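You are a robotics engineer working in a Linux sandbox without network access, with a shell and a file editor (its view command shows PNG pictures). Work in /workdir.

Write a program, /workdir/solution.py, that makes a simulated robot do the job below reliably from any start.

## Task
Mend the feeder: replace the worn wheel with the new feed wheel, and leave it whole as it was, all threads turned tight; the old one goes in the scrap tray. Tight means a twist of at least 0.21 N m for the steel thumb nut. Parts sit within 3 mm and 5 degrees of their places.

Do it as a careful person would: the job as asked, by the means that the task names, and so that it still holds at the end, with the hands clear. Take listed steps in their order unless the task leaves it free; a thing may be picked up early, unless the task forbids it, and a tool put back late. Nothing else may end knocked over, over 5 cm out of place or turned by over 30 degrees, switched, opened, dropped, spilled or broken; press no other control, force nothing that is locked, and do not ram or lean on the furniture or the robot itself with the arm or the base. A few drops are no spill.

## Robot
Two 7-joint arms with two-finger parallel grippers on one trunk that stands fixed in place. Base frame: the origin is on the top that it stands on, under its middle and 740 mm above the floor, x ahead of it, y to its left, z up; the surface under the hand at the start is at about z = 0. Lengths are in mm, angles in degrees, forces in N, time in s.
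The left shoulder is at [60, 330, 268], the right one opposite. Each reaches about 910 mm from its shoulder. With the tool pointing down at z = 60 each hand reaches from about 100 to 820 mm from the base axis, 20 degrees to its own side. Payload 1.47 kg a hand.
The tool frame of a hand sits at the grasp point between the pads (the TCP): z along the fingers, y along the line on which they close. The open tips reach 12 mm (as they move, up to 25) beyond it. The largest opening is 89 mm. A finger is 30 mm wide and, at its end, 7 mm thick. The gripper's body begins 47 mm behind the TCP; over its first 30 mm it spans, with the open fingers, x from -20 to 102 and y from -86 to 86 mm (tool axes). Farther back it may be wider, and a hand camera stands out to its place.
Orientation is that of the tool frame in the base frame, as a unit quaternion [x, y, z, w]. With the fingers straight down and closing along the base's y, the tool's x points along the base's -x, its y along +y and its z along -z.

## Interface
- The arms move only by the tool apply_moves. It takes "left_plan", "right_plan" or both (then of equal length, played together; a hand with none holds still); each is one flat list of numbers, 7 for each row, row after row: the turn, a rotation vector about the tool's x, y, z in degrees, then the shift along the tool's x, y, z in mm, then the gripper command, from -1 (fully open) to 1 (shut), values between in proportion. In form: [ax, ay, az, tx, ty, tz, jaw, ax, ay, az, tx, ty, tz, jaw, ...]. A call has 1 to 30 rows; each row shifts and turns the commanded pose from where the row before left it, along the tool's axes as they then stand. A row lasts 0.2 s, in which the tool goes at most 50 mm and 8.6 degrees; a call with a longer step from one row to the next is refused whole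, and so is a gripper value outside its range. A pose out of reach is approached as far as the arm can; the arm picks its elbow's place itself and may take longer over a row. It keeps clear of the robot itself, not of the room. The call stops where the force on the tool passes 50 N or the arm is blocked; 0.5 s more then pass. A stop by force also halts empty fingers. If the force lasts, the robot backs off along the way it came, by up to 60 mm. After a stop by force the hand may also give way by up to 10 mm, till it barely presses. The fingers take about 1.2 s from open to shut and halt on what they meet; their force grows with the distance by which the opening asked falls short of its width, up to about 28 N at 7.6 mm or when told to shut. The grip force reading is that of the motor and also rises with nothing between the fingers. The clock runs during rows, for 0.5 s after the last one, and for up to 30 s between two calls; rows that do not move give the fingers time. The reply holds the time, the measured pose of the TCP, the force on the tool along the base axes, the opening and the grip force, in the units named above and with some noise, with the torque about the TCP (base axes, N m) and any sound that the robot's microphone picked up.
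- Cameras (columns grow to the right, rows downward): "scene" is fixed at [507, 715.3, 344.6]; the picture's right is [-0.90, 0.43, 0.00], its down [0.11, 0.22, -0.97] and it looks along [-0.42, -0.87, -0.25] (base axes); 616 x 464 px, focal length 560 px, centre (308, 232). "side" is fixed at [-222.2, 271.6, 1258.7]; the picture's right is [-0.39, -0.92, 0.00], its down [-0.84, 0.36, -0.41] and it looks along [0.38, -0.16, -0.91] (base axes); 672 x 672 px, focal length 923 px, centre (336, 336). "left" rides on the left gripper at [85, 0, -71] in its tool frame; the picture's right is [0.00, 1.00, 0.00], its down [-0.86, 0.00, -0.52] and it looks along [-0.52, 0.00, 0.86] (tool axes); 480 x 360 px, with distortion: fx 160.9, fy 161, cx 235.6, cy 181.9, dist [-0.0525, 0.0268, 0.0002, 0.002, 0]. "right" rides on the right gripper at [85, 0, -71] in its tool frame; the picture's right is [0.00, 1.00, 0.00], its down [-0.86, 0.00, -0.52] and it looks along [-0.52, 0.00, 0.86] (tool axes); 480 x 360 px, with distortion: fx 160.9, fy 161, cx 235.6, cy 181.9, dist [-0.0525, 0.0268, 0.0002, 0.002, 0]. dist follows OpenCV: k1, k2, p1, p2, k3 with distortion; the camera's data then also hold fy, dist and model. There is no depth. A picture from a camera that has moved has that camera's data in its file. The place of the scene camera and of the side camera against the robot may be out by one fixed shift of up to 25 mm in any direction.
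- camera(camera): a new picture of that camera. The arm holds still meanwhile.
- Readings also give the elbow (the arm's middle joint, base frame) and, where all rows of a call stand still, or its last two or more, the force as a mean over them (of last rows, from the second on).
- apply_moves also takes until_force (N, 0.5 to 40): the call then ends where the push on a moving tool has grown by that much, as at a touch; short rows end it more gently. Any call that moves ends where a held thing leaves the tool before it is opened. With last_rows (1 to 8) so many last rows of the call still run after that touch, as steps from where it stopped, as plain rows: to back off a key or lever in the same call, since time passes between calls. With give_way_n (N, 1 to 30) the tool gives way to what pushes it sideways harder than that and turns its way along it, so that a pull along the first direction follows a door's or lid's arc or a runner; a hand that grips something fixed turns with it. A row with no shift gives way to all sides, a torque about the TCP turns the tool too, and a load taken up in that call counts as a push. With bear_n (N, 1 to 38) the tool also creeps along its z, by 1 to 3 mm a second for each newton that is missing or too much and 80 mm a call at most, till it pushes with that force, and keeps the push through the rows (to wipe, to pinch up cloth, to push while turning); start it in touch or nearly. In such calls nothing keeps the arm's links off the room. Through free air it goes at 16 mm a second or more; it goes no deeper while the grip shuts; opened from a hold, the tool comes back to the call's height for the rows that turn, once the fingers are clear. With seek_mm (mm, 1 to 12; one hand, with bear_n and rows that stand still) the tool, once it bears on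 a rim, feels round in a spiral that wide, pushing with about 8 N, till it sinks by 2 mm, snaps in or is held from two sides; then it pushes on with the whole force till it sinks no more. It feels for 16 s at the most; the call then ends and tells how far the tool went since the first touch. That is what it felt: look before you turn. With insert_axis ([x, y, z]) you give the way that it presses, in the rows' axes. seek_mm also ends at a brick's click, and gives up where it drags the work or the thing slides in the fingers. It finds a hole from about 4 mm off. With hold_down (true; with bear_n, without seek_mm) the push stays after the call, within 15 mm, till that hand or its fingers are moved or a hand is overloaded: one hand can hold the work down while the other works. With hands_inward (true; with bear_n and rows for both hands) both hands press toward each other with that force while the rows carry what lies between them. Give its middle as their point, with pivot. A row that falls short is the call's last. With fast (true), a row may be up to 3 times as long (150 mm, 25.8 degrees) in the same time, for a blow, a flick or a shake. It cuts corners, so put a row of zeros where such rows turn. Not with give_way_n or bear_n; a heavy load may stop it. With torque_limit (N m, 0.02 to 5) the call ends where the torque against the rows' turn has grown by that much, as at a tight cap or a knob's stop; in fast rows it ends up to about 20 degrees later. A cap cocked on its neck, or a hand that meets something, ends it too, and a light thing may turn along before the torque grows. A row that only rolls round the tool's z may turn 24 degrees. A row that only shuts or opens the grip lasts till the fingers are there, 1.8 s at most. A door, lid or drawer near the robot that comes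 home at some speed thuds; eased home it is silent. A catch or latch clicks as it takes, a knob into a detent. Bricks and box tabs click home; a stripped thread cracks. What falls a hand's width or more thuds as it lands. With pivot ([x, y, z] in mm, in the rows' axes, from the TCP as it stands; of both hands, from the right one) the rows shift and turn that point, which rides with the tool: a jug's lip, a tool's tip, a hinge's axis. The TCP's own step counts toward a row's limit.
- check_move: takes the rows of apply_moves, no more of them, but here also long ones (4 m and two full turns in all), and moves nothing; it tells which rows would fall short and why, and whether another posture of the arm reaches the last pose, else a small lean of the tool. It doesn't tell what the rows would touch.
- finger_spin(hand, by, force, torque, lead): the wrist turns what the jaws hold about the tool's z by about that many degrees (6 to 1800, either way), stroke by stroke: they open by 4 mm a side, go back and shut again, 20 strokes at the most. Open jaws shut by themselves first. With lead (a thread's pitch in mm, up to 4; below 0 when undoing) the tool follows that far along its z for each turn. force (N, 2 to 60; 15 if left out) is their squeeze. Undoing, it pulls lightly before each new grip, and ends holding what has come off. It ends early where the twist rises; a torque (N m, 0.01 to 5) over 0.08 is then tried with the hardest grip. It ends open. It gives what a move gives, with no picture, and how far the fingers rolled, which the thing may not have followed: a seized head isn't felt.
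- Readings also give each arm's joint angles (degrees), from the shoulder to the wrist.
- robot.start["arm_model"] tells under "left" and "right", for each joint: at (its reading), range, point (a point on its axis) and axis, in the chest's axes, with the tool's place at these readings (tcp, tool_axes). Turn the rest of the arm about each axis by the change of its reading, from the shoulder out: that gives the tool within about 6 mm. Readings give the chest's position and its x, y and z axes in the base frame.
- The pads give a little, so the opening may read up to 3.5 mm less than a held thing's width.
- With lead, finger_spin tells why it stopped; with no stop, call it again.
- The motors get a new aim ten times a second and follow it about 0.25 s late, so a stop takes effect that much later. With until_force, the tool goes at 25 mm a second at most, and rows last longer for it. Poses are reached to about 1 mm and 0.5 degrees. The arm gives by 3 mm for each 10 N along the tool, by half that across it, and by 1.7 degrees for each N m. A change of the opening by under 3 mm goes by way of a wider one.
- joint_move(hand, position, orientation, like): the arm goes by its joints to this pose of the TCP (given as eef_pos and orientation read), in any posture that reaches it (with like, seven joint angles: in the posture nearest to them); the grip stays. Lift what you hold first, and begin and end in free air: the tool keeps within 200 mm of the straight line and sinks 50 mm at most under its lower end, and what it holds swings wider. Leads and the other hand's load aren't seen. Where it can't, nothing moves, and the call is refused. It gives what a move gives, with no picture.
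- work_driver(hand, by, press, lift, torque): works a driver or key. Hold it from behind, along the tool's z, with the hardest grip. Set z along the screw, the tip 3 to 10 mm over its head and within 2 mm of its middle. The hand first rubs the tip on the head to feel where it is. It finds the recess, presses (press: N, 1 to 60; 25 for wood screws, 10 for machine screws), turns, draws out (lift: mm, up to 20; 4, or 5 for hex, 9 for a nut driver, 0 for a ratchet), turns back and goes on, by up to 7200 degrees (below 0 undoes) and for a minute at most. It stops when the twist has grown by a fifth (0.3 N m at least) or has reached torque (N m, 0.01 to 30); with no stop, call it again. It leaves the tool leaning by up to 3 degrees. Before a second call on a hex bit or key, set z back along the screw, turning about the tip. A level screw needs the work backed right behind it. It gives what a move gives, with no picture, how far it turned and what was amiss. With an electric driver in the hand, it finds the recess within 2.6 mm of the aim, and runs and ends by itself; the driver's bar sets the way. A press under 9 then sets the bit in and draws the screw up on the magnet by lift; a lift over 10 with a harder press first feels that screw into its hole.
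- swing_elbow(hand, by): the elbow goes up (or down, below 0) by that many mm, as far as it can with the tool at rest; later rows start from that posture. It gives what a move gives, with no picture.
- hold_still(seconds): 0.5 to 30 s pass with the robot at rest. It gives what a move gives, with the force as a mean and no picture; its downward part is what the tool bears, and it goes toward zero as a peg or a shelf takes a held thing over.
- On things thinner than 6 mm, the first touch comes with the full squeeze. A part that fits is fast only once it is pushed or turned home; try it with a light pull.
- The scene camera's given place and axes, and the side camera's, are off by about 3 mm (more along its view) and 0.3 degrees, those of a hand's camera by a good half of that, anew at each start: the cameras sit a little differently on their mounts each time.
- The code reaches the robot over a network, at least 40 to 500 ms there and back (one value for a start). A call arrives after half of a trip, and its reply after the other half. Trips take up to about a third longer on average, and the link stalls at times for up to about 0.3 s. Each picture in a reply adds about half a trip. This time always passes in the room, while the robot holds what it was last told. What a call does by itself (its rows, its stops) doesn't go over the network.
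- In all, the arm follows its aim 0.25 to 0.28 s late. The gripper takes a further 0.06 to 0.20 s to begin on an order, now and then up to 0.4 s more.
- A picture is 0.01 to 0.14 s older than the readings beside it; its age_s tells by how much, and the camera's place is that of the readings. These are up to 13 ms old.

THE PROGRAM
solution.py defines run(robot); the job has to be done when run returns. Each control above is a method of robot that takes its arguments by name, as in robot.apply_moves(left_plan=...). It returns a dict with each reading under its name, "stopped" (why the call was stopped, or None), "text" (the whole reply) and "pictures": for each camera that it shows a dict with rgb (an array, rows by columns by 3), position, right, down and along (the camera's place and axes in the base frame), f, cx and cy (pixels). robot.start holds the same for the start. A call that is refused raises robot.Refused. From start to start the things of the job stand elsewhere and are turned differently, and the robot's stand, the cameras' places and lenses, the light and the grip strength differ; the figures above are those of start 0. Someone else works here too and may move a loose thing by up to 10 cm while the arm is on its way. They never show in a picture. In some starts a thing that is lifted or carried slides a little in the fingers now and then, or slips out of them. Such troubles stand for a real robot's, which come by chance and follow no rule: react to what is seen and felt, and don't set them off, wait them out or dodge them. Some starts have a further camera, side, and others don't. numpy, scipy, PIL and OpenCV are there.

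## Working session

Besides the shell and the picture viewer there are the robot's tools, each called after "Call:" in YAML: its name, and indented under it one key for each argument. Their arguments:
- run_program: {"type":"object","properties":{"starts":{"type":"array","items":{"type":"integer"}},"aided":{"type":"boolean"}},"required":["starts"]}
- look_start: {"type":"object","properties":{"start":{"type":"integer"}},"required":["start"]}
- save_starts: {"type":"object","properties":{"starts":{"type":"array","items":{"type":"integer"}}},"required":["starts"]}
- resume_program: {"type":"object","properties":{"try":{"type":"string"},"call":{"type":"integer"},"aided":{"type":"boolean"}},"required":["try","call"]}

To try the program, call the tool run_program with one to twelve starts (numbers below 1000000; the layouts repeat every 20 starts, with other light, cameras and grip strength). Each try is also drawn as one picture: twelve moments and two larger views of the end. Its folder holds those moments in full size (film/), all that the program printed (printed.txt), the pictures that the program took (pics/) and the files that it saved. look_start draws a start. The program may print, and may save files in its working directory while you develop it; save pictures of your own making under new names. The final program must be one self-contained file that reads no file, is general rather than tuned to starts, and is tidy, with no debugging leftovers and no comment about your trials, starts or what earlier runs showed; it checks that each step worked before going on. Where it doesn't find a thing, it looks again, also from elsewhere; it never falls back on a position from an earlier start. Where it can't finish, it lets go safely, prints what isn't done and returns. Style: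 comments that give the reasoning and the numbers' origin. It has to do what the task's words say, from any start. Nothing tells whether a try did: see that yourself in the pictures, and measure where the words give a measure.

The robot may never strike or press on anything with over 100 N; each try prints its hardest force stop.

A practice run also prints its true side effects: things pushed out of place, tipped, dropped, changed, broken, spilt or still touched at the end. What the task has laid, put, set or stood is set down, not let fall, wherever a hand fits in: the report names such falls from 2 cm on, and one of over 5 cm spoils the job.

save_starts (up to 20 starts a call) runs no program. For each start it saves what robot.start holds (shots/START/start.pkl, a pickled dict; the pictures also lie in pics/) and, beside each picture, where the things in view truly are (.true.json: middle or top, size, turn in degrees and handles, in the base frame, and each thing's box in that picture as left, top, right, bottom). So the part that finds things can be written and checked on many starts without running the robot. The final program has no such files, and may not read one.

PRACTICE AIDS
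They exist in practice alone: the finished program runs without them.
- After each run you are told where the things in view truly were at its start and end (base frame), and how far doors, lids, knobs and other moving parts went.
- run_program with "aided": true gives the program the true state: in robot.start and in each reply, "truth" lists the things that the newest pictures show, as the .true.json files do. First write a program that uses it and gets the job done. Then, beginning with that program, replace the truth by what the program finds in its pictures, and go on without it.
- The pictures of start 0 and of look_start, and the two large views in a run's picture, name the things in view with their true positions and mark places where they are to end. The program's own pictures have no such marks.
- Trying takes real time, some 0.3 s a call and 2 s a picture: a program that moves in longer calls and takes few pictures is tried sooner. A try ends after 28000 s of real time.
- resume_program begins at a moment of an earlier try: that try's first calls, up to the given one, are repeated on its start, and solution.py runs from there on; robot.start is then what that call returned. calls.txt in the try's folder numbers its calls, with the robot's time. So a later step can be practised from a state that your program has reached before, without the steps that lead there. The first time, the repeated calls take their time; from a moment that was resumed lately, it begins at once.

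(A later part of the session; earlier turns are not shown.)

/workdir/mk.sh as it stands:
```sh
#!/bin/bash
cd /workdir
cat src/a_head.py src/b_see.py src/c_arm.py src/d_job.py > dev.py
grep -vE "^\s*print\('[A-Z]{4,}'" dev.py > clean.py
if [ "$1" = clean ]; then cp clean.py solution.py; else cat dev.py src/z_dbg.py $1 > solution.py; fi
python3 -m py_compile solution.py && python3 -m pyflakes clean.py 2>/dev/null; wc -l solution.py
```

```bash
cd /workdir; for r in runs/01[0-9]_* runs/02[0-4]_*; do if [ -f $r/log.txt ] && grep -q "slipped\|left the tool" $r/log.txt; then echo "== $r"; grep -B4 "Trouble: the part slipped\|Trouble:.*slip" $r/log.txt | grep -v "PIC\|CHK" | sed -E 's/tl \[[^]]*\] //; s/Tz [-0-9.]+ //' | cut -c1-170 | head -14; fi; done
```

```text
== runs/014_start20
205 [347.1] take_off>lift_off>feel [170.3, 128.6, 128.5] h0.0 F [-0.5, 0.3, 0.2] w 22.0 g 27.8  
207 [348.6] take_off>park>travel>rise>move [170.5, 129.9, 170.4] h-0.0 F [0.0, 0.2, -1.2] w 22.0 g 27.6  
208 [354.0] take_off>park>travel>move [71.4, 609.6, 170.6] h87.7 F [0.0, 0.0, 0.3] w 22.0 g 28.1  
209 [356.1] take_off>park>set_down>move [68.9, 611.2, 59.0] h88.1 F [-0.6, -0.4, 0.2] w 0.0 g 22.9 STOP row 6 (left hand): the held thing left the tool; the commanded pos
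## Trouble: the collar slipped out of the fingers.
== runs/018_start41
73 [132.5] take_off>unscrew>stroke [261.7, 108.5, 125.7] h72.0 F [-0.3, 0.4, -1.7] w 26.0 g 28.6  
74 [134.4] take_off>unscrew>feel [261.5, 108.3, 131.7] h72.0 F [0.1, -0.8, -1.2] w 26.0 g 27.8  
76 [136.2] take_off>park>travel>rise>move [262.3, 109.8, 170.6] h72.0 F [-0.4, 0.1, -1.0] w 26.0 g 27.9  
77 [140.2] take_off>park>travel>move [293.6, 13.2, 170.2] h-47.6 F [-0.3, -0.1, 0.1] w 0.0 g 22.8 STOP row 16 (left hand): the held thing left the tool; the commanded pos
## Trouble: the thumb nut slipped out of the fingers.
== runs/021_start46
169 [332.8] take_off>lift_off>take>reach_round>settle>move [220.6, 179.8, 94.6] h0.1 F [-0.2, 0.4, 0.8] w 35.4 g 0.1  
170 [334.4] take_off>lift_off>take>close_on>jaws [220.8, 179.6, 94.9] h0.1 F [0.2, 0.2, 0.7] w 21.7 g 27.6  
171 [337.0] take_off>lift_off>take>feel [221.0, 179.5, 129.2] h0.1 F [-1.0, 0.7, -1.0] w 21.7 g 27.7  
172 [338.2] take_off>park>choose>rise>move [221.8, 178.9, 170.1] h-0.0 F [-0.3, 0.0, 0.1] w 11.2 g 1.2  
## Trouble: the part slipped in the fingers.
== runs/022_start64
339 [782.4] test>take_off>rescue>take>feel [354.4, 302.9, 157.3] h17.7 F [0.3, 0.7, -0.7] w 26.0 g 26.7  
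340 [783.5] test>take_off>park>choose>rise>move [360.7, 305.1, 171.0] h17.8 F [0.1, -0.2, -0.7] w 26.0 g 26.5  
343 [787.1] test>take_off>park>travel>move [303.4, 307.5, 170.2] h-47.1 F [-0.1, -0.1, 0.5] w 0.0 g 21.3 STOP row 12 (left hand): the held thing left the tool; the comman
## Trouble: the part slipped in the fingers.
--
532 [1165.7] test>take_off>rescue>take>reach_round>settle>move [381.5, 385.5, 67.2] h8.6 F [0.6, 0.3, 0.5] w 25.4 g 0.1  
533 [1168.7] test>take_off>rescue>take>reach_round>feel [382.2, 385.9, 36.0] h8.5 F [0.5, -0.4, -0.8] w 25.4 g 0.1  
534 [1170.2] test>take_off>rescue>take>close_on>jaws [382.0, 386.1, 36.0] h8.5 F [-1.2, 0.7, -0.7] w 11.8 g 27.1  
535 [1172.7] test>take_off>rescue>take>feel [381.6, 385.9, 65.5] h8.5 F [0.7, 0.8, 0.2] w 0.0 g 21.6 STOP row 9 (left hand): the held thing left the tool; the commanded p
## Trouble: the part slipped in the fingers.
--
## Trouble: the cover did not come to bear where it should.
722 [1546.4] test>let_go>recover>jaws [197.3, 500.9, 44.6] h-39.7 F [1.3, -0.3, -3.1] w 11.9 g 26.9  
723 [1552.3] test>let_go>recover>feel [196.0, 500.6, 169.7] h-39.7 F [1.0, -0.4, -3.3] w 11.9 g 26.5  
== runs/022_start68
453 [1073.6] test>take_off>park>travel>move [474.1, 470.0, 348.4] h108.7 F [0.1, 0.5, -2.5] w 12.1 g 25.7  
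454 [1076.1] test>take_off>park>travel>move [473.6, 470.8, 171.0] h109.1 F [0.6, -0.1, -1.9] w 12.1 g 26.2  
455 [1078.0] test>take_off>park>set_down>move [472.9, 473.0, 62.2] h108.8 F [-0.4, 0.3, -0.5] w 12.1 g 26.1  
456 [1080.2] test>take_off>park>set_down>feel [474.0, 471.7, 52.1] h108.7 F [-0.3, 0.2, -0.3] w 0.3 g 20.7 STOP row 7 (left hand): the force on the tool changed by as muc
## Trouble: the part slipped in the fingers.
--
872 [1959.6] test>take_off>rescue>take>feel [364.9, -86.9, 147.0] h216.4 F [-0.4, 0.8, -0.6] w 20.2 g 25.9  
873 [1960.7] test>take_off>rescue>take>feel [364.7, -86.8, 150.1] h216.4 F [-0.3, 0.3, -0.6] w 20.2 g 25.7  
874 [1961.8] test>take_off>park>choose>rise>move [364.5, -86.8, 170.8] h216.4 F [0.1, -0.1, 0.4] w 20.2 g 25.8  
876 [1967.4] test>take_off>park>travel>move [351.6, -94.3, 170.2] h-12.8 F [-1.5, -1.6, -0.3] w 0.1 g 21.3 STOP row 19 (left hand): the held thing left the tool; the comm
## Trouble: the part slipped in the fingers.
== runs/023_start46
239 [428.6] put_on>fetch>pick_up>take>reach_round>feel [334.5, -83.7, 26.2] h-60.6 F [0.4, 0.5, -0.3] w 66.4 g 0.0  
240 [430.8] put_on>fetch>pick_up>take>close_on>jaws [334.8, -83.6, 26.6] h-60.6 F [0.2, 0.2, 0.7] w 51.9 g 27.7  
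241 [432.1] put_on>fetch>pick_up>take>feel [334.1, -84.0, 38.3] h-60.6 F [-1.1, 0.1, -2.2] w 51.9 g 27.3  
242 [434.2] put_on>travel>rise>move [334.5, -82.7, 169.6] h-60.6 F [-0.2, 0.2, -0.2] w 45.7 g 1.3  {'heard': 'thud'}
## Trouble: the part slipped in the fingers.
== runs/023_start49
276 [452.1] put_on>fetch>pick_up>take>close_on>jaws [256.7, 454.9, 33.0] h31.5 F [0.7, 0.6, 0.4] w 11.9 g 28.2  
277 [453.4] put_on>fetch>pick_up>take>feel [254.6, 455.4, 43.5] h31.6 F [0.4, 0.2, -3.9] w 11.9 g 27.8  
278 [455.2] put_on>travel>rise>move [254.1, 453.0, 171.3] h31.5 F [1.5, 0.0, 0.0] w 9.2 g 1.7  {'heard': 'thud'}
279 [456.3] put_on>travel>move [255.6, 446.8, 171.3] h27.8 F [0.2, -0.9, 0.8] w 0.0 g 22.4 STOP row 2 (left hand): the held thing left the tool; the commanded pose is now
## Trouble: the part slipped in the fingers.
== runs/023_start56
191 [326.5] scrap>lift_off>take>reach_round>settle>move [318.8, 180.9, 74.8] h0.1 F [0.7, 0.1, 0.4] w 66.4 g 0.1  
192 [327.3] scrap>lift_off>take>reach_round>settle>move [319.7, 179.6, 74.9] h0.1 F [0.7, -0.4, -0.3] w 66.4 g 0.1  
193 [329.2] scrap>lift_off>take>close_on>jaws [319.7, 179.6, 74.9] h0.1 F [0.2, 0.5, 0.3] w 51.8 g 24.7  
194 [331.9] scrap>lift_off>take>feel [320.2, 179.1, 112.5] h0.1 F [-0.1, 0.3, 4.4] w 0.0 g 17.6 STOP row 11 (left hand): the held thing left the tool; the commanded pose 
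## Trouble: the part slipped in the fingers.
--
763 [1395.8] scrap>rescue>take>reach_round>settle>move [423.9, 363.7, 25.6] h0.1 F [-0.1, 0.1, 0.8] w 65.8 g 0.0  
764 [1396.6] scrap>rescue>take>reach_round>settle>move [425.0, 364.3, 25.6] h0.1 F [-0.6, -0.4, 0.1] w 65.8 g 0.0  
765 [1398.5] scrap>rescue>take>close_on>jaws [424.9, 364.7, 24.7] h0.1 F [-0.1, 0.0, 0.7] w 50.5 g 24.5  
766 [1404.3] scrap>rescue>take>feel [425.8, 365.2, 119.2] h0.1 F [-0.7, 0.6, -0.5] w 0.3 g 17.8 STOP row 26 (left hand): the held thing left the tool; the commanded pose 
## Trouble: the part slipped in the fingers.
--
858 [1571.3] scrap>rescue>take>reach_round>settle>move [422.6, 366.1, 25.8] h-0.2 F [0.2, 0.3, 0.3] w 65.7 g 0.0  
859 [1572.1] scrap>rescue>take>reach_round>settle>move [423.7, 365.7, 24.9] h-0.2 F [0.2, -0.4, 1.0] w 65.7 g 0.0  
== runs/023_start57
74 [155.9] take_off>unscrew>stroke [312.3, 57.7, 124.9] h72.8 F [0.1, 0.4, -0.7] w 25.8 g 27.8  
75 [158.2] take_off>unscrew>feel [312.2, 57.0, 131.0] h72.8 F [-0.4, -0.7, -0.7] w 25.8 g 27.9  
76 [159.7] take_off>park>choose>rise>move [311.9, 57.7, 170.2] h72.8 F [-0.6, 0.1, -0.3] w 25.8 g 27.9  
78 [163.2] take_off>park>travel>move [348.2, 290.4, 171.1] h82.1 F [-0.2, -0.2, 0.9] w 11.8 g 1.5  {'heard': 'thud'}
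## Trouble: the part slipped in the fingers.
--
503 [1151.4] take_off>rescue>take>reach_round>feel [356.5, 288.9, 30.3] h10.6 F [-0.5, -0.9, 0.8] w 41.5 g 0.0  
504 [1152.6] take_off>rescue>take>reach_round>settle>move [357.7, 287.8, 30.5] h10.2 F [0.1, -1.0, 0.6] w 41.5 g 0.0  
505 [1154.5] take_off>rescue>take>close_on>jaws [357.7, 287.9, 30.5] h10.2 F [0.3, -0.1, 0.1] w 27.7 g 27.9  
506 [1157.2] take_off>rescue>take>feel [366.7, 290.2, 60.0] h10.2 F [-0.9, 0.8, -0.2] w 0.0 g 22.0 STOP row 9 (left hand): the held thing left the tool; the commanded pos
## Trouble: the part slipped in the fingers.
--
574 [1322.8] take_off>rescue>take>feel [348.3, 283.5, 152.4] h-21.8 F [1.0, 0.0, 0.1] w 27.6 g 28.2  
575 [1324.1] take_off>park>choose>rise>move [347.8, 283.3, 169.7] h-21.8 F [-0.2, 0.7, 0.0] w 27.6 g 28.1  
```

```bash
cd /workdir; ./mk.sh
```

```text
1621 solution.py
```

Call:
run_program:
  starts: [100,101,102,103,104,105,106,107,108,109,110,111]
  aided: true

```text
start 100: the program ran to its end; ended at 468 s after 273 calls; force stops 0; side effects: none; picture: runs/027_start100/film.png
truly, at the start (base frame, mm): feeder cover middle [193.0, 130.0, 98.0], turned -90.0 degrees; feed wheel middle [303.0, 8.0, 9.0], turned -126.0 degrees; pinch roller middle [223.0, 130.0, 57.0], turned -90.0 degrees; steel thumb nut middle [162.0, 202.0, 97.0], turned -90.0 degrees; steel thumb nut middle [162.0, 58.0, 97.0], turned -90.0 degrees; worn wheel middle [170.0, 130.0, 57.0], turned -90.0 degrees; scrap tray top [258.0, -168.0, 4.0], turned -69.0 degrees; leaflet middle [493.0, 121.0, 133.0], turned -86.0 degrees; scrap tray middle [258.0, -168.0, 14.0], turned -69.0 degrees
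truly, at the end (base frame, mm): feeder cover middle [193.0, 130.0, 97.0], turned -90.0 degrees; feed wheel middle [303.0, 8.0, 9.0], turned -126.0 degrees; pinch roller middle [223.0, 130.0, 57.0], turned -90.0 degrees; steel thumb nut middle [105.0, 258.0, 13.0], turned 6.0 degrees; steel thumb nut middle [202.0, -56.0, 8.0], turned 0.0 degrees; worn wheel middle [170.0, 130.0, 57.0], turned -90.0 degrees; scrap tray top [258.0, -168.0, 4.0], turned -69.0 degrees; leaflet middle [493.0, 121.0, 133.0], turned -86.0 degrees; scrap tray middle [258.0, -168.0, 14.0], turned -69.0 degrees
[145 #86] Trouble: the part slipped in the fingers.
[290 #174] Trouble: the part slipped in the fingers.
[337 #205] Trouble: the fingers have no room at the second thumb nut.
[367 #222] Trouble: the fingers have no room at the second thumb nut.
[396 #238] Trouble: the fingers have no room at the second thumb nut.
[426 #254] Trouble: the fingers have no room at the second thumb nut.
[455 #270] Trouble: the fingers have no room at the second thumb nut.
[468 #273] Not done: take off the second thumb nut; take off the cover; take off the collar; scrap the worn wheel; put on the feed wheel; put on the collar; put on the cover; screw on the first thumb nut; screw on the second thumb nut; tighten the first thumb nut; tighten the second thumb nut.

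start 101: the program ran to its end; ended at 1341 s after 647 calls; force stops 0; side effects: none; picture: runs/027_start101/film.png
truly, at the start (base frame, mm): feeder cover middle [293.0, 180.0, 98.0], turned -90.0 degrees; feed wheel middle [161.0, 31.0, 9.0], turned -168.0 degrees; pinch roller middle [323.0, 180.0, 57.0], turned -90.0 degrees; steel thumb nut middle [262.0, 252.0, 97.0], turned -90.0 degrees; steel thumb nut middle [262.0, 108.0, 97.0], turned -90.0 degrees; worn wheel middle [270.0, 180.0, 57.0], turned -90.0 degrees; scrap tray top [401.0, -95.0, 4.0], turned -76.0 degrees; leaflet middle [539.0, 251.0, 133.0], turned -81.0 degrees; scrap tray middle [401.0, -95.0, 14.0], turned -76.0 degrees
truly, at the end (base frame, mm): feeder cover middle [293.0, 180.0, 97.0], turned -90.0 degrees; feed wheel middle [270.0, 180.0, 57.0], turned -150.0 degrees; pinch roller middle [323.0, 180.0, 57.0], turned -90.0 degrees; brass collar middle [323.0, 180.0, 75.0], turned -90.0 degrees; steel thumb nut middle [262.0, 252.0, 97.0], turned -40.0 degrees; steel thumb nut middle [262.0, 108.0, 97.0], turned -70.0 degrees; worn wheel middle [400.0, -89.0, 13.0], turned -106.0 degrees; scrap tray top [401.0, -96.0, 4.0], turned -76.0 degrees; leaflet middle [539.0, 251.0, 133.0], turned -81.0 degrees; scrap tray middle [401.0, -96.0, 14.0], turned -76.0 degrees
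[168 #71] Trouble: the part slipped in the fingers.
[698 #321] Trouble: the fingers did not close on the collar.
[1340 #647] The feeder is mended.

start 102: the program ran to its end; ended at 842 s after 597 calls; force stops 0; side effects: none; picture: runs/027_start102/film.png
truly, at the start (base frame, mm): feeder cover middle [193.0, 130.0, 98.0], turned -90.0 degrees; feed wheel middle [151.0, -26.0, 9.0], turned 170.0 degrees; pinch roller middle [223.0, 130.0, 57.0], turned -90.0 degrees; steel thumb nut middle [162.0, 202.0, 97.0], turned -90.0 degrees; steel thumb nut middle [162.0, 58.0, 97.0], turned -90.0 degrees; worn wheel middle [170.0, 130.0, 57.0], turned -90.0 degrees; scrap tray top [97.0, -155.0, 4.0], turned 8.0 degrees; leaflet middle [456.0, 86.0, 133.0], turned -74.0 degrees
truly, at the end (base frame, mm): feeder cover middle [193.0, 129.0, 98.0], turned -90.0 degrees; feed wheel middle [170.0, 130.0, 57.0], turned -150.0 degrees; pinch roller middle [223.0, 130.0, 57.0], turned -90.0 degrees; steel thumb nut middle [162.0, 202.0, 97.0], turned 122.0 degrees; steel thumb nut middle [162.0, 58.0, 97.0], turned 120.0 degrees; worn wheel middle [95.0, -157.0, 13.0], turned -173.0 degrees; scrap tray top [97.0, -155.0, 4.0], turned 8.0 degrees; leaflet middle [456.0, 86.0, 133.0], turned -74.0 degrees; scrap tray middle [97.0, -155.0, 14.0], turned 8.0 degrees
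[437 #295] Trouble: the part slipped in the fingers.
[480 #329] Trouble: the part slipped in the fingers.
[842 #597] The feeder is mended.

start 103: the program ran to its end; ended at 1006 s after 678 calls; force stops 0; side effects: none; picture: runs/027_start103/film.png
truly, at the start (base frame, mm): feeder cover middle [143.0, 130.0, 98.0], turned -90.0 degrees; feed wheel middle [136.0, -68.0, 9.0], turned 161.0 degrees; pinch roller middle [173.0, 130.0, 57.0], turned -90.0 degrees; steel thumb nut middle [112.0, 202.0, 97.0], turned -90.0 degrees; steel thumb nut middle [112.0, 58.0, 97.0], turned -90.0 degrees; worn wheel middle [120.0, 130.0, 57.0], turned -90.0 degrees; scrap tray top [178.0, -239.0, 4.0], turned -87.0 degrees; leaflet middle [432.0, 118.0, 133.0], turned -95.0 degrees; scrap tray middle [178.0, -239.0, 14.0], turned -87.0 degrees
truly, at the end (base frame, mm): feeder cover middle [142.0, 129.0, 97.0], turned -90.0 degrees; feed wheel middle [120.0, 130.0, 57.0], turned -30.0 degrees; pinch roller middle [173.0, 130.0, 57.0], turned -90.0 degrees; steel thumb nut middle [112.0, 202.0, 97.0], turned 86.0 degrees; steel thumb nut middle [112.0, 58.0, 97.0], turned 49.0 degrees; worn wheel middle [180.0, -240.0, 13.0], turned -110.0 degrees; scrap tray top [178.0, -239.0, 4.0], turned -87.0 degrees; leaflet middle [432.0, 118.0, 133.0], turned -95.0 degrees
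[350 #218] Trouble: the part slipped in the fingers.
[657 #421] Trouble: the left arm did not get to [112. 203. 121.]: it fell short.
[719 #463] Trouble: the left arm did not get to [112. 202. 120.]: it fell short.
[782 #506] Trouble: the left arm did not get to [111. 202. 121.]: it fell short.
[1006 #678] The feeder is mended.

start 104: the program ran to its end; ended at 1042 s after 600 calls; force stops 0; side effects: none; picture: runs/027_start104/film.png
truly, at the start (base frame, mm): feeder cover middle [293.0, 130.0, 98.0], turned -90.0 degrees; feed wheel middle [134.0, 77.0, 9.0], turned 125.0 degrees; pinch roller middle [323.0, 130.0, 57.0], turned -90.0 degrees; steel thumb nut middle [262.0, 202.0, 97.0], turned -90.0 degrees; steel thumb nut middle [262.0, 58.0, 97.0], turned -90.0 degrees; worn wheel middle [270.0, 130.0, 57.0], turned -90.0 degrees; scrap tray top [271.0, -101.0, 4.0], turned -82.0 degrees; leaflet middle [525.0, 117.0, 133.0], turned -107.0 degrees; scrap tray middle [271.0, -101.0, 14.0], turned -82.0 degrees
truly, at the end (base frame, mm): feeder cover middle [293.0, 130.0, 98.0], turned -90.0 degrees; feed wheel middle [270.0, 130.0, 57.0], turned -150.0 degrees; pinch roller middle [323.0, 130.0, 57.0], turned -90.0 degrees; steel thumb nut middle [276.0, 305.0, 8.0], turned -1.0 degrees; steel thumb nut middle [262.0, 58.0, 97.0], turned 136.0 degrees; worn wheel middle [275.0, -94.0, 13.0], turned -82.0 degrees; scrap tray top [271.0, -101.0, 4.0], turned -82.0 degrees; leaflet middle [532.0, 113.0, 133.0], turned -108.0 degrees; scrap tray middle [271.0, -101.0, 14.0], turned -82.0 degrees
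[617 #328] Trouble: the part slipped in the fingers.
[663 #352] Trouble: the fingers did not close on the second thumb nut.
[832 #484] Trouble: the part slipped in the fingers.
[1008 #580] Trouble: the left arm did not get to [262. 202. 138.]: it fell short.
[1011 #582] Trouble: the left arm did not get to [271. 260. 170.]: it fell short.
[1034 #597] Trouble: the left arm did not get to [259. 270. 170.]: stopped in row 17 (left hand): the arm was blocked (arm near the robot's body); the commanded pose is now the measured one.
[1041 #600] Not done: screw on the second thumb nut; tighten the first thumb nut; tighten the second thumb nut.

start 105: the program ran to its end; ended at 776 s after 503 calls; force stops 0; side effects: none; picture: runs/027_start105/film.png
truly, at the start (base frame, mm): feeder cover middle [293.0, 130.0, 98.0], turned -90.0 degrees; feed wheel middle [155.0, 8.0, 9.0], turned 61.0 degrees; pinch roller middle [323.0, 130.0, 57.0], turned -90.0 degrees; steel thumb nut middle [262.0, 202.0, 97.0], turned -90.0 degrees; steel thumb nut middle [262.0, 58.0, 97.0], turned -90.0 degrees; worn wheel middle [270.0, 130.0, 57.0], turned -90.0 degrees; scrap tray top [320.0, -140.0, 4.0], turned -164.0 degrees; leaflet middle [553.0, 225.0, 133.0], turned -75.0 degrees; scrap tray middle [320.0, -140.0, 14.0], turned -164.0 degrees
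truly, at the end (base frame, mm): feeder cover middle [292.0, 129.0, 97.0], turned -90.0 degrees; feed wheel middle [270.0, 130.0, 57.0], turned 90.0 degrees; pinch roller middle [323.0, 130.0, 57.0], turned -90.0 degrees; steel thumb nut middle [262.0, 202.0, 97.0], turned -10.0 degrees; steel thumb nut middle [262.0, 58.0, 97.0], turned -137.0 degrees; worn wheel middle [322.0, -136.0, 13.0], turned -163.0 degrees; scrap tray top [320.0, -140.0, 4.0], turned -164.0 degrees; leaflet middle [553.0, 225.0, 133.0], turned -75.0 degrees; scrap tray middle [320.0, -140.0, 14.0], turned -164.0 degrees
[776 #503] The feeder is mended.

start 106: the program ran to its end; ended at 774 s after 512 calls; force stops 0; side effects: none; picture: runs/027_start106/film.png
truly, at the start (base frame, mm): feeder cover middle [243.0, 180.0, 98.0], turned -90.0 degrees; feed wheel middle [77.0, 218.0, 9.0], turned -60.0 degrees; pinch roller middle [273.0, 180.0, 57.0], turned -90.0 degrees; steel thumb nut middle [212.0, 252.0, 97.0], turned -90.0 degrees; steel thumb nut middle [212.0, 108.0, 97.0], turned -90.0 degrees; worn wheel middle [220.0, 180.0, 57.0], turned -90.0 degrees; scrap tray top [180.0, -135.0, 4.0], turned -47.0 degrees; leaflet middle [524.0, 127.0, 133.0], turned -91.0 degrees; scrap tray middle [180.0, -135.0, 14.0], turned -47.0 degrees
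truly, at the end (base frame, mm): feeder cover middle [243.0, 179.0, 98.0], turned -90.0 degrees; feed wheel middle [219.0, 180.0, 57.0], turned 31.0 degrees; pinch roller middle [273.0, 180.0, 57.0], turned -90.0 degrees; steel thumb nut middle [212.0, 252.0, 97.0], turned 83.0 degrees; steel thumb nut middle [212.0, 108.0, 97.0], turned -51.0 degrees; worn wheel middle [170.0, -150.0, 13.0], turned 138.0 degrees; scrap tray top [170.0, -150.0, 4.0], turned -40.0 degrees; leaflet middle [524.0, 127.0, 133.0], turned -91.0 degrees; scrap tray middle [170.0, -150.0, 14.0], turned -40.0 degrees
[311 #182] Trouble: the part slipped in the fingers.
[774 #512] The feeder is mended.

start 107: the program ran to its end; ended at 885 s after 512 calls; force stops 0; side effects: none; picture: runs/027_start107/film.png
truly, at the start (base frame, mm): feeder cover middle [293.0, 80.0, 98.0], turned -90.0 degrees; feed wheel middle [141.0, 39.0, 9.0], turned -130.0 degrees; pinch roller middle [323.0, 80.0, 57.0], turned -90.0 degrees; steel thumb nut middle [262.0, 152.0, 97.0], turned -90.0 degrees; steel thumb nut middle [262.0, 8.0, 97.0], turned -90.0 degrees; worn wheel middle [270.0, 80.0, 57.0], turned -90.0 degrees; scrap tray top [356.0, -127.0, 4.0], turned -93.0 degrees; leaflet middle [533.0, 129.0, 133.0], turned -92.0 degrees; scrap tray middle [356.0, -127.0, 14.0], turned -93.0 degrees
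truly, at the end (base frame, mm): feeder cover middle [292.0, 80.0, 97.0], turned -90.0 degrees; feed wheel middle [270.0, 80.0, 57.0], turned -149.0 degrees; pinch roller middle [323.0, 80.0, 57.0], turned -90.0 degrees; steel thumb nut middle [262.0, 152.0, 97.0], turned 57.0 degrees; steel thumb nut middle [262.0, 8.0, 97.0], turned 112.0 degrees; worn wheel middle [359.0, -124.0, 13.0], turned -123.0 degrees; scrap tray top [356.0, -127.0, 4.0], turned -93.0 degrees; leaflet middle [533.0, 129.0, 133.0], turned -92.0 degrees; scrap tray middle [356.0, -127.0, 14.0], turned -93.0 degrees
[885 #512] The feeder is mended.

start 108: the program ran to its end; ended at 768 s after 514 calls; force stops 0; side effects: none; picture: runs/027_start108/film.png
truly, at the start (base frame, mm): feeder cover middle [343.0, 80.0, 98.0], turned -90.0 degrees; feed wheel middle [183.0, 1.0, 9.0], turned -23.0 degrees; pinch roller middle [373.0, 80.0, 57.0], turned -90.0 degrees; steel thumb nut middle [312.0, 152.0, 97.0], turned -90.0 degrees; steel thumb nut middle [312.0, 8.0, 97.0], turned -90.0 degrees; worn wheel middle [320.0, 80.0, 57.0], turned -90.0 degrees; scrap tray top [178.0, -112.0, 4.0], turned 179.0 degrees; leaflet middle [595.0, 55.0, 133.0], turned -83.0 degrees; scrap tray middle [178.0, -112.0, 14.0], turned 179.0 degrees
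truly, at the end (base frame, mm): feeder cover middle [344.0, 80.0, 98.0], turned -90.0 degrees; feed wheel middle [320.0, 80.0, 57.0], turned 88.0 degrees; pinch roller middle [373.0, 80.0, 57.0], turned -90.0 degrees; steel thumb nut middle [312.0, 152.0, 97.0], turned -112.0 degrees; steel thumb nut middle [312.0, 8.0, 97.0], turned -120.0 degrees; worn wheel middle [182.0, -107.0, 13.0], turned -151.0 degrees; scrap tray top [178.0, -112.0, 4.0], turned 179.0 degrees; leaflet middle [595.0, 55.0, 133.0], turned -83.0 degrees; scrap tray middle [178.0, -112.0, 14.0], turned 179.0 degrees
[288 #169] Trouble: the part slipped in the fingers.
[426 #272] Trouble: the part slipped in the fingers.
[768 #514] The feeder is mended.

start 109: the program ran to its end; ended at 830 s after 541 calls; force stops 0; side effects: none; picture: runs/027_start109/film.png
truly, at the start (base frame, mm): feeder cover middle [293.0, 230.0, 98.0], turned -90.0 degrees; feed wheel middle [238.0, 79.0, 9.0], turned 87.0 degrees; pinch roller middle [323.0, 230.0, 57.0], turned -90.0 degrees; steel thumb nut middle [262.0, 302.0, 97.0], turned -90.0 degrees; steel thumb nut middle [262.0, 158.0, 97.0], turned -90.0 degrees; worn wheel middle [270.0, 230.0, 57.0], turned -90.0 degrees; scrap tray top [179.0, -100.0, 4.0], turned 97.0 degrees; leaflet middle [535.0, 146.0, 133.0], turned -101.0 degrees
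truly, at the end (base frame, mm): feeder cover middle [292.0, 229.0, 97.0], turned -90.0 degrees; feed wheel middle [270.0, 230.0, 57.0], turned 150.0 degrees; pinch roller middle [323.0, 230.0, 57.0], turned -90.0 degrees; steel thumb nut middle [262.0, 302.0, 97.0], turned -150.0 degrees; steel thumb nut middle [262.0, 158.0, 97.0], turned 30.0 degrees; worn wheel middle [184.0, -97.0, 13.0], turned -113.0 degrees; scrap tray top [179.0, -99.0, 4.0], turned 97.0 degrees; leaflet middle [535.0, 146.0, 133.0], turned -101.0 degrees; scrap tray middle [179.0, -99.0, 14.0], turned 97.0 degrees
[830 #541] The feeder is mended.

start 110: the program ran to its end; ended at 855 s after 519 calls; force stops 0; side effects: none; picture: runs/027_start110/film.png
truly, at the start (base frame, mm): feeder cover middle [293.0, 180.0, 98.0], turned -90.0 degrees; feed wheel middle [282.0, -15.0, 9.0], turned 134.0 degrees; pinch roller middle [323.0, 180.0, 57.0], turned -90.0 degrees; steel thumb nut middle [262.0, 252.0, 97.0], turned -90.0 degrees; steel thumb nut middle [262.0, 108.0, 97.0], turned -90.0 degrees; worn wheel middle [270.0, 180.0, 57.0], turned -90.0 degrees; scrap tray top [136.0, -136.0, 4.0], turned -87.0 degrees; leaflet middle [533.0, 238.0, 133.0], turned -86.0 degrees
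truly, at the end (base frame, mm): feeder cover middle [293.0, 181.0, 98.0], turned -90.0 degrees; feed wheel middle [270.0, 180.0, 57.0], turned -150.0 degrees; pinch roller middle [323.0, 180.0, 57.0], turned -90.0 degrees; steel thumb nut middle [262.0, 252.0, 97.0], turned 2.0 degrees; steel thumb nut middle [262.0, 108.0, 97.0], turned 111.0 degrees; worn wheel middle [138.0, -138.0, 13.0], turned -117.0 degrees; scrap tray top [136.0, -137.0, 4.0], turned -87.0 degrees; leaflet middle [533.0, 238.0, 133.0], turned -86.0 degrees; scrap tray middle [136.0, -137.0, 14.0], turned -87.0 degrees
[855 #519] The feeder is mended.

start 111: the program ran to its end; ended at 903 s after 571 calls; force stops 0; side effects: none; picture: runs/027_start111/film.png
truly, at the start (base frame, mm): feeder cover middle [343.0, 80.0, 98.0], turned -90.0 degrees; feed wheel middle [116.0, -38.0, 9.0], turned 42.0 degrees; steel thumb nut middle [312.0, 152.0, 97.0], turned -90.0 degrees; steel thumb nut middle [312.0, 8.0, 97.0], turned -90.0 degrees; worn wheel middle [320.0, 80.0, 57.0], turned -90.0 degrees; scrap tray top [325.0, -136.0, 4.0], turned 166.0 degrees; scrap tray middle [325.0, -136.0, 14.0], turned 166.0 degrees; leaflet middle [596.0, -81.0, 133.0], turned -97.0 degrees
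truly, at the end (base frame, mm): feeder cover middle [343.0, 80.0, 97.0], turned -89.0 degrees; feed wheel middle [320.0, 81.0, 57.0], turned 150.0 degrees; steel thumb nut middle [312.0, 152.0, 97.0], turned 106.0 degrees; steel thumb nut middle [312.0, 8.0, 97.0], turned -136.0 degrees; worn wheel middle [337.0, -144.0, 13.0], turned -167.0 degrees; scrap tray top [336.0, -144.0, 4.0], turned 162.0 degrees; scrap tray middle [336.0, -144.0, 14.0], turned 162.0 degrees; leaflet middle [596.0, -81.0, 133.0], turned -97.0 degrees
[140 #77] Trouble: the part slipped in the fingers.
[903 #571] The feeder is mended.
```

```bash
cd /workdir; for r in runs/027_*; do echo "== $r"; grep -B3 "Trouble: the part slipped" $r/log.txt | grep -v "PIC\|CHK\|^--\|##" | sed -E 's/tl \[[^]]*\] //; s/Tz [-0-9.]+ //; s/F \[[^]]*\] //; s/the commanded.*//' | cut -c1-170; grep "LOCATE" $r/log.txt | head -12; done
```

```text
== runs/027_start100
84 [142.1] take_off>park>carry_over>carry_to>travel>move [198.3, -39.6, 137.9] h-69.2 w 27.7 g 23.5  
85 [143.5] take_off>park>set_down>move [200.5, -40.0, 62.5] h-69.2 w 23.9 g 0.7  
86 [144.6] take_off>park>set_down>feel [201.0, -39.6, 59.0] h-69.2 w 0.2 g 17.4 STOP row 3 (left hand): the held thing left the tool; 
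171 [285.5] take_off>park>carry_over>choose>rise>move [163.0, 202.1, 137.3] h68.8 w 25.7 g 22.3  
173 [288.5] take_off>park>carry_over>carry_to>travel>move [276.5, 304.7, 137.6] h-6.3 w 25.0 g 1.0  {'heard': 'thud'}
174 [289.6] take_off>park>set_down>move [273.8, 304.7, 108.5] h-6.7 w 0.1 g 18.6 STOP row 3 (left hand): the held thing left the tool; 
## LOCATE first thumb nut [202.37 -56.45  11.  ] 0 0 0.73
## LOCATE second thumb nut [106.81 255.78  12.8 ] 90 -82 0.55
## LOCATE second thumb nut [105.68 255.57  12.8 ] 90 -86 0.56
## LOCATE second thumb nut [107.31 255.84  12.8 ] 90 -83 0.54
## LOCATE second thumb nut [105.72 255.36  12.8 ] 90 -85 0.55
## LOCATE second thumb nut [105.26 255.53  12.8 ] 90 -90 0.53
## LOCATE second thumb nut [105.42 255.2   12.8 ] 90 -86 0.57
== runs/027_start101
68 [161.1] take_off>unscrew>feel [261.8, 108.7, 131.1] h72.3 w 27.6 g 28.0  
69 [162.5] take_off>park>carry_over>choose>rise>move [261.8, 108.6, 137.2] h72.3 w 27.6 g 28.1  
71 [167.8] take_off>park>carry_over>carry_to>travel>move [259.8, 5.4, 136.7] h-58.6 w 0.1 g 20.1  
## LOCATE first thumb nut [159.08  72.76  12.8 ] 90 120 0.51
## LOCATE first thumb nut [158.59  72.9   12.8 ] 90 124 0.57
## LOCATE first thumb nut [258.22  20.02  13.02] 50 77 0.71
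## LOCATE first thumb nut [260.51  16.53  11.  ] 0 0 0.76
## LOCATE collar [145.31 196.65   8.5 ] 0 0 0.88
== runs/027_start102
293 [433.4] put_on>fetch>pick_up>take>close_on>jaws [226.5, 460.6, 32.3] h36.6 w 11.8 g 28.2  {'head pan, tilt': [-4.3, 61.0]}
294 [434.8] put_on>fetch>pick_up>take>feel [227.2, 460.8, 45.5] h36.6 w 11.8 g 28.2  {'head pan, tilt': [-4.3, 61.0]}
295 [436.9] put_on>carry_to>travel>rise>move [226.5, 462.0, 170.5] h36.6 w 0.2 g 21.9 STOP row 5 (left hand): the held thing left the tool; 
327 [476.8] put_on>fetch>pick_up>take>close_on>jaws [226.0, 464.6, 33.4] h36.6 w 12.1 g 28.0  {'head pan, tilt': [-4.3, 61.0]}
328 [478.0] put_on>fetch>pick_up>take>feel [225.4, 464.2, 44.1] h36.5 w 12.1 g 28.0  {'head pan, tilt': [-4.3, 61.0]}
329 [480.0] put_on>carry_to>travel>rise>move [227.1, 463.6, 170.2] h36.5 w 6.8 g 1.3  {'head pan, tilt': [-4.3, 61.0]}
## LOCATE cover [227.79 461.95   2.  ] 0 0 0.92
## LOCATE cover [227.12 457.2    2.  ] 0 0 0.92
== runs/027_start103
216 [346.3] put_on>fetch>pick_up>take>feel [137.2, -67.7, 37.4] h-47.9 w 51.7 g 20.8  
217 [347.8] put_on>carry_to>travel>rise>move [137.2, -68.1, 136.8] h-47.9 w 51.7 g 20.4  
218 [350.0] put_on>carry_to>travel>move [177.4, 50.2, 138.0] h-11.0 w 0.0 g 11.5 STOP row 8 (left hand): the held thing left the tool; 
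## LOCATE feed wheel [183.55 -45.58   9.  ] 0 0 0.81
## LOCATE feed wheel [183.69 -45.12   9.  ] 0 0 0.81
## LOCATE second thumb nut [259.31 394.68  11.  ] 0 0 0.75
## LOCATE second thumb nut [260.   394.15  11.  ] 0 0 0.74
## LOCATE second thumb nut [259.01 245.79  11.  ] 0 0 0.75
== runs/027_start104
326 [613.9] screw_on>start_thread>fetch>pick_up>take>close_on>jaws [275.9, 305.7, 28.5] h41.4 w 28.0 g 28.3  
327 [615.5] screw_on>start_thread>fetch>pick_up>take>feel [276.0, 305.9, 39.9] h41.4 w 28.0 g 27.6  
328 [617.1] screw_on>start_thread>carry_to>travel>rise>move [275.9, 305.7, 137.2] h41.4 w 0.0 g 11.3  
483 [827.7] screw_on>start_thread>fetch>park>carry_over>carry_to>travel>rise>move [275.7, 287.3, 170.6] h91.9 w 27.6 g 27.8  
484 [831.8] screw_on>start_thread>fetch>park>carry_over>carry_to>travel>move [338.0, 299.6, 170.0] h-17.0 w 0.0 g 16.1 STOP row 16 (left hand): the held thing left the to
## LOCATE second thumb nut [251.01 319.47   5.  ] 180 61 0.77
## LOCATE second thumb nut [303.94 370.6    5.  ] 180 -151 0.77
## LOCATE second thumb nut [304.3  370.66   5.  ] 180 -97 0.76
## LOCATE second thumb nut [275.11 286.58   5.  ] 180 47 0.75
## LOCATE second thumb nut [465.83 296.44  13.02] 50 113 0.47
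## LOCATE second thumb nut [465.7  296.69  13.02] 50 96 0.62
## LOCATE second thumb nut [284.86 279.58  12.8 ] 90 38 0.63
## LOCATE second thumb nut [274.04 291.99  11.  ] 0 0 0.76
== runs/027_start105
== runs/027_start106
179 [307.1] scrap>lift_off>take>feel [219.6, 180.3, 125.7] h0.1 w 52.1 g 27.3  
180 [307.9] scrap>lay_in_tray>carry_over>choose>rise>move [219.4, 180.6, 136.7] h0.1 w 52.1 g 27.1  
182 [311.3] scrap>lay_in_tray>carry_over>carry_to>travel>move [196.8, -24.5, 137.4] h-76.0 w 0.2 g 16.7 STOP row 14 (left hand): the held thing left the tool; 
## LOCATE worn wheel [199.58 -42.58   9.  ] 0 0 0.84
== runs/027_start107
== runs/027_start108
167 [283.2] scrap>lift_off>take>reach_round>settle>move [320.1, 80.5, 73.6] h0.2 w 66.0 g 0.0  
168 [285.1] scrap>lift_off>take>close_on>jaws [320.1, 80.1, 73.8] h0.1 w 51.9 g 27.0  
169 [288.4] scrap>lift_off>take>feel [320.7, 79.3, 119.3] h0.1 w 0.2 g 18.8 STOP row 14 (left hand): the held thing left the tool; 
270 [422.7] put_on>fetch>pick_up>take>close_on>jaws [397.2, 354.4, 32.3] h3.4 w 12.3 g 27.6  
271 [424.1] put_on>fetch>pick_up>take>feel [397.4, 354.0, 44.1] h3.4 w 12.3 g 27.4  
272 [426.3] put_on>carry_to>travel>rise>move [394.8, 355.6, 167.6] h3.4 w 0.2 g 22.3 STOP row 6 (left hand): the held thing left the tool; 
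## LOCATE worn wheel [320.17  79.98  57.  ] 0 0 0.76
## LOCATE cover [397.55 353.19   2.  ] 0 0 0.92
== runs/027_start109
== runs/027_start110
== runs/027_start111
74 [135.3] take_off>unscrew>feel [312.3, 7.7, 130.1] h68.7 w 27.7 g 27.4  
75 [136.2] take_off>park>carry_over>choose>rise>move [312.3, 8.1, 137.1] h68.7 w 27.7 g 27.7  
77 [140.5] take_off>park>carry_over>carry_to>travel>move [219.8, 18.6, 136.4] h-42.3 w 0.0 g 22.5 STOP row 17 (left hand): the held thing left the tool; 
## LOCATE first thumb nut [248.82 -40.72  13.02] 50 133 0.68
## LOCATE first thumb nut [248.79 -40.76  13.02] 50 133 0.61
## LOCATE first thumb nut [202.98  12.07  11.  ] 0 0 0.76
```

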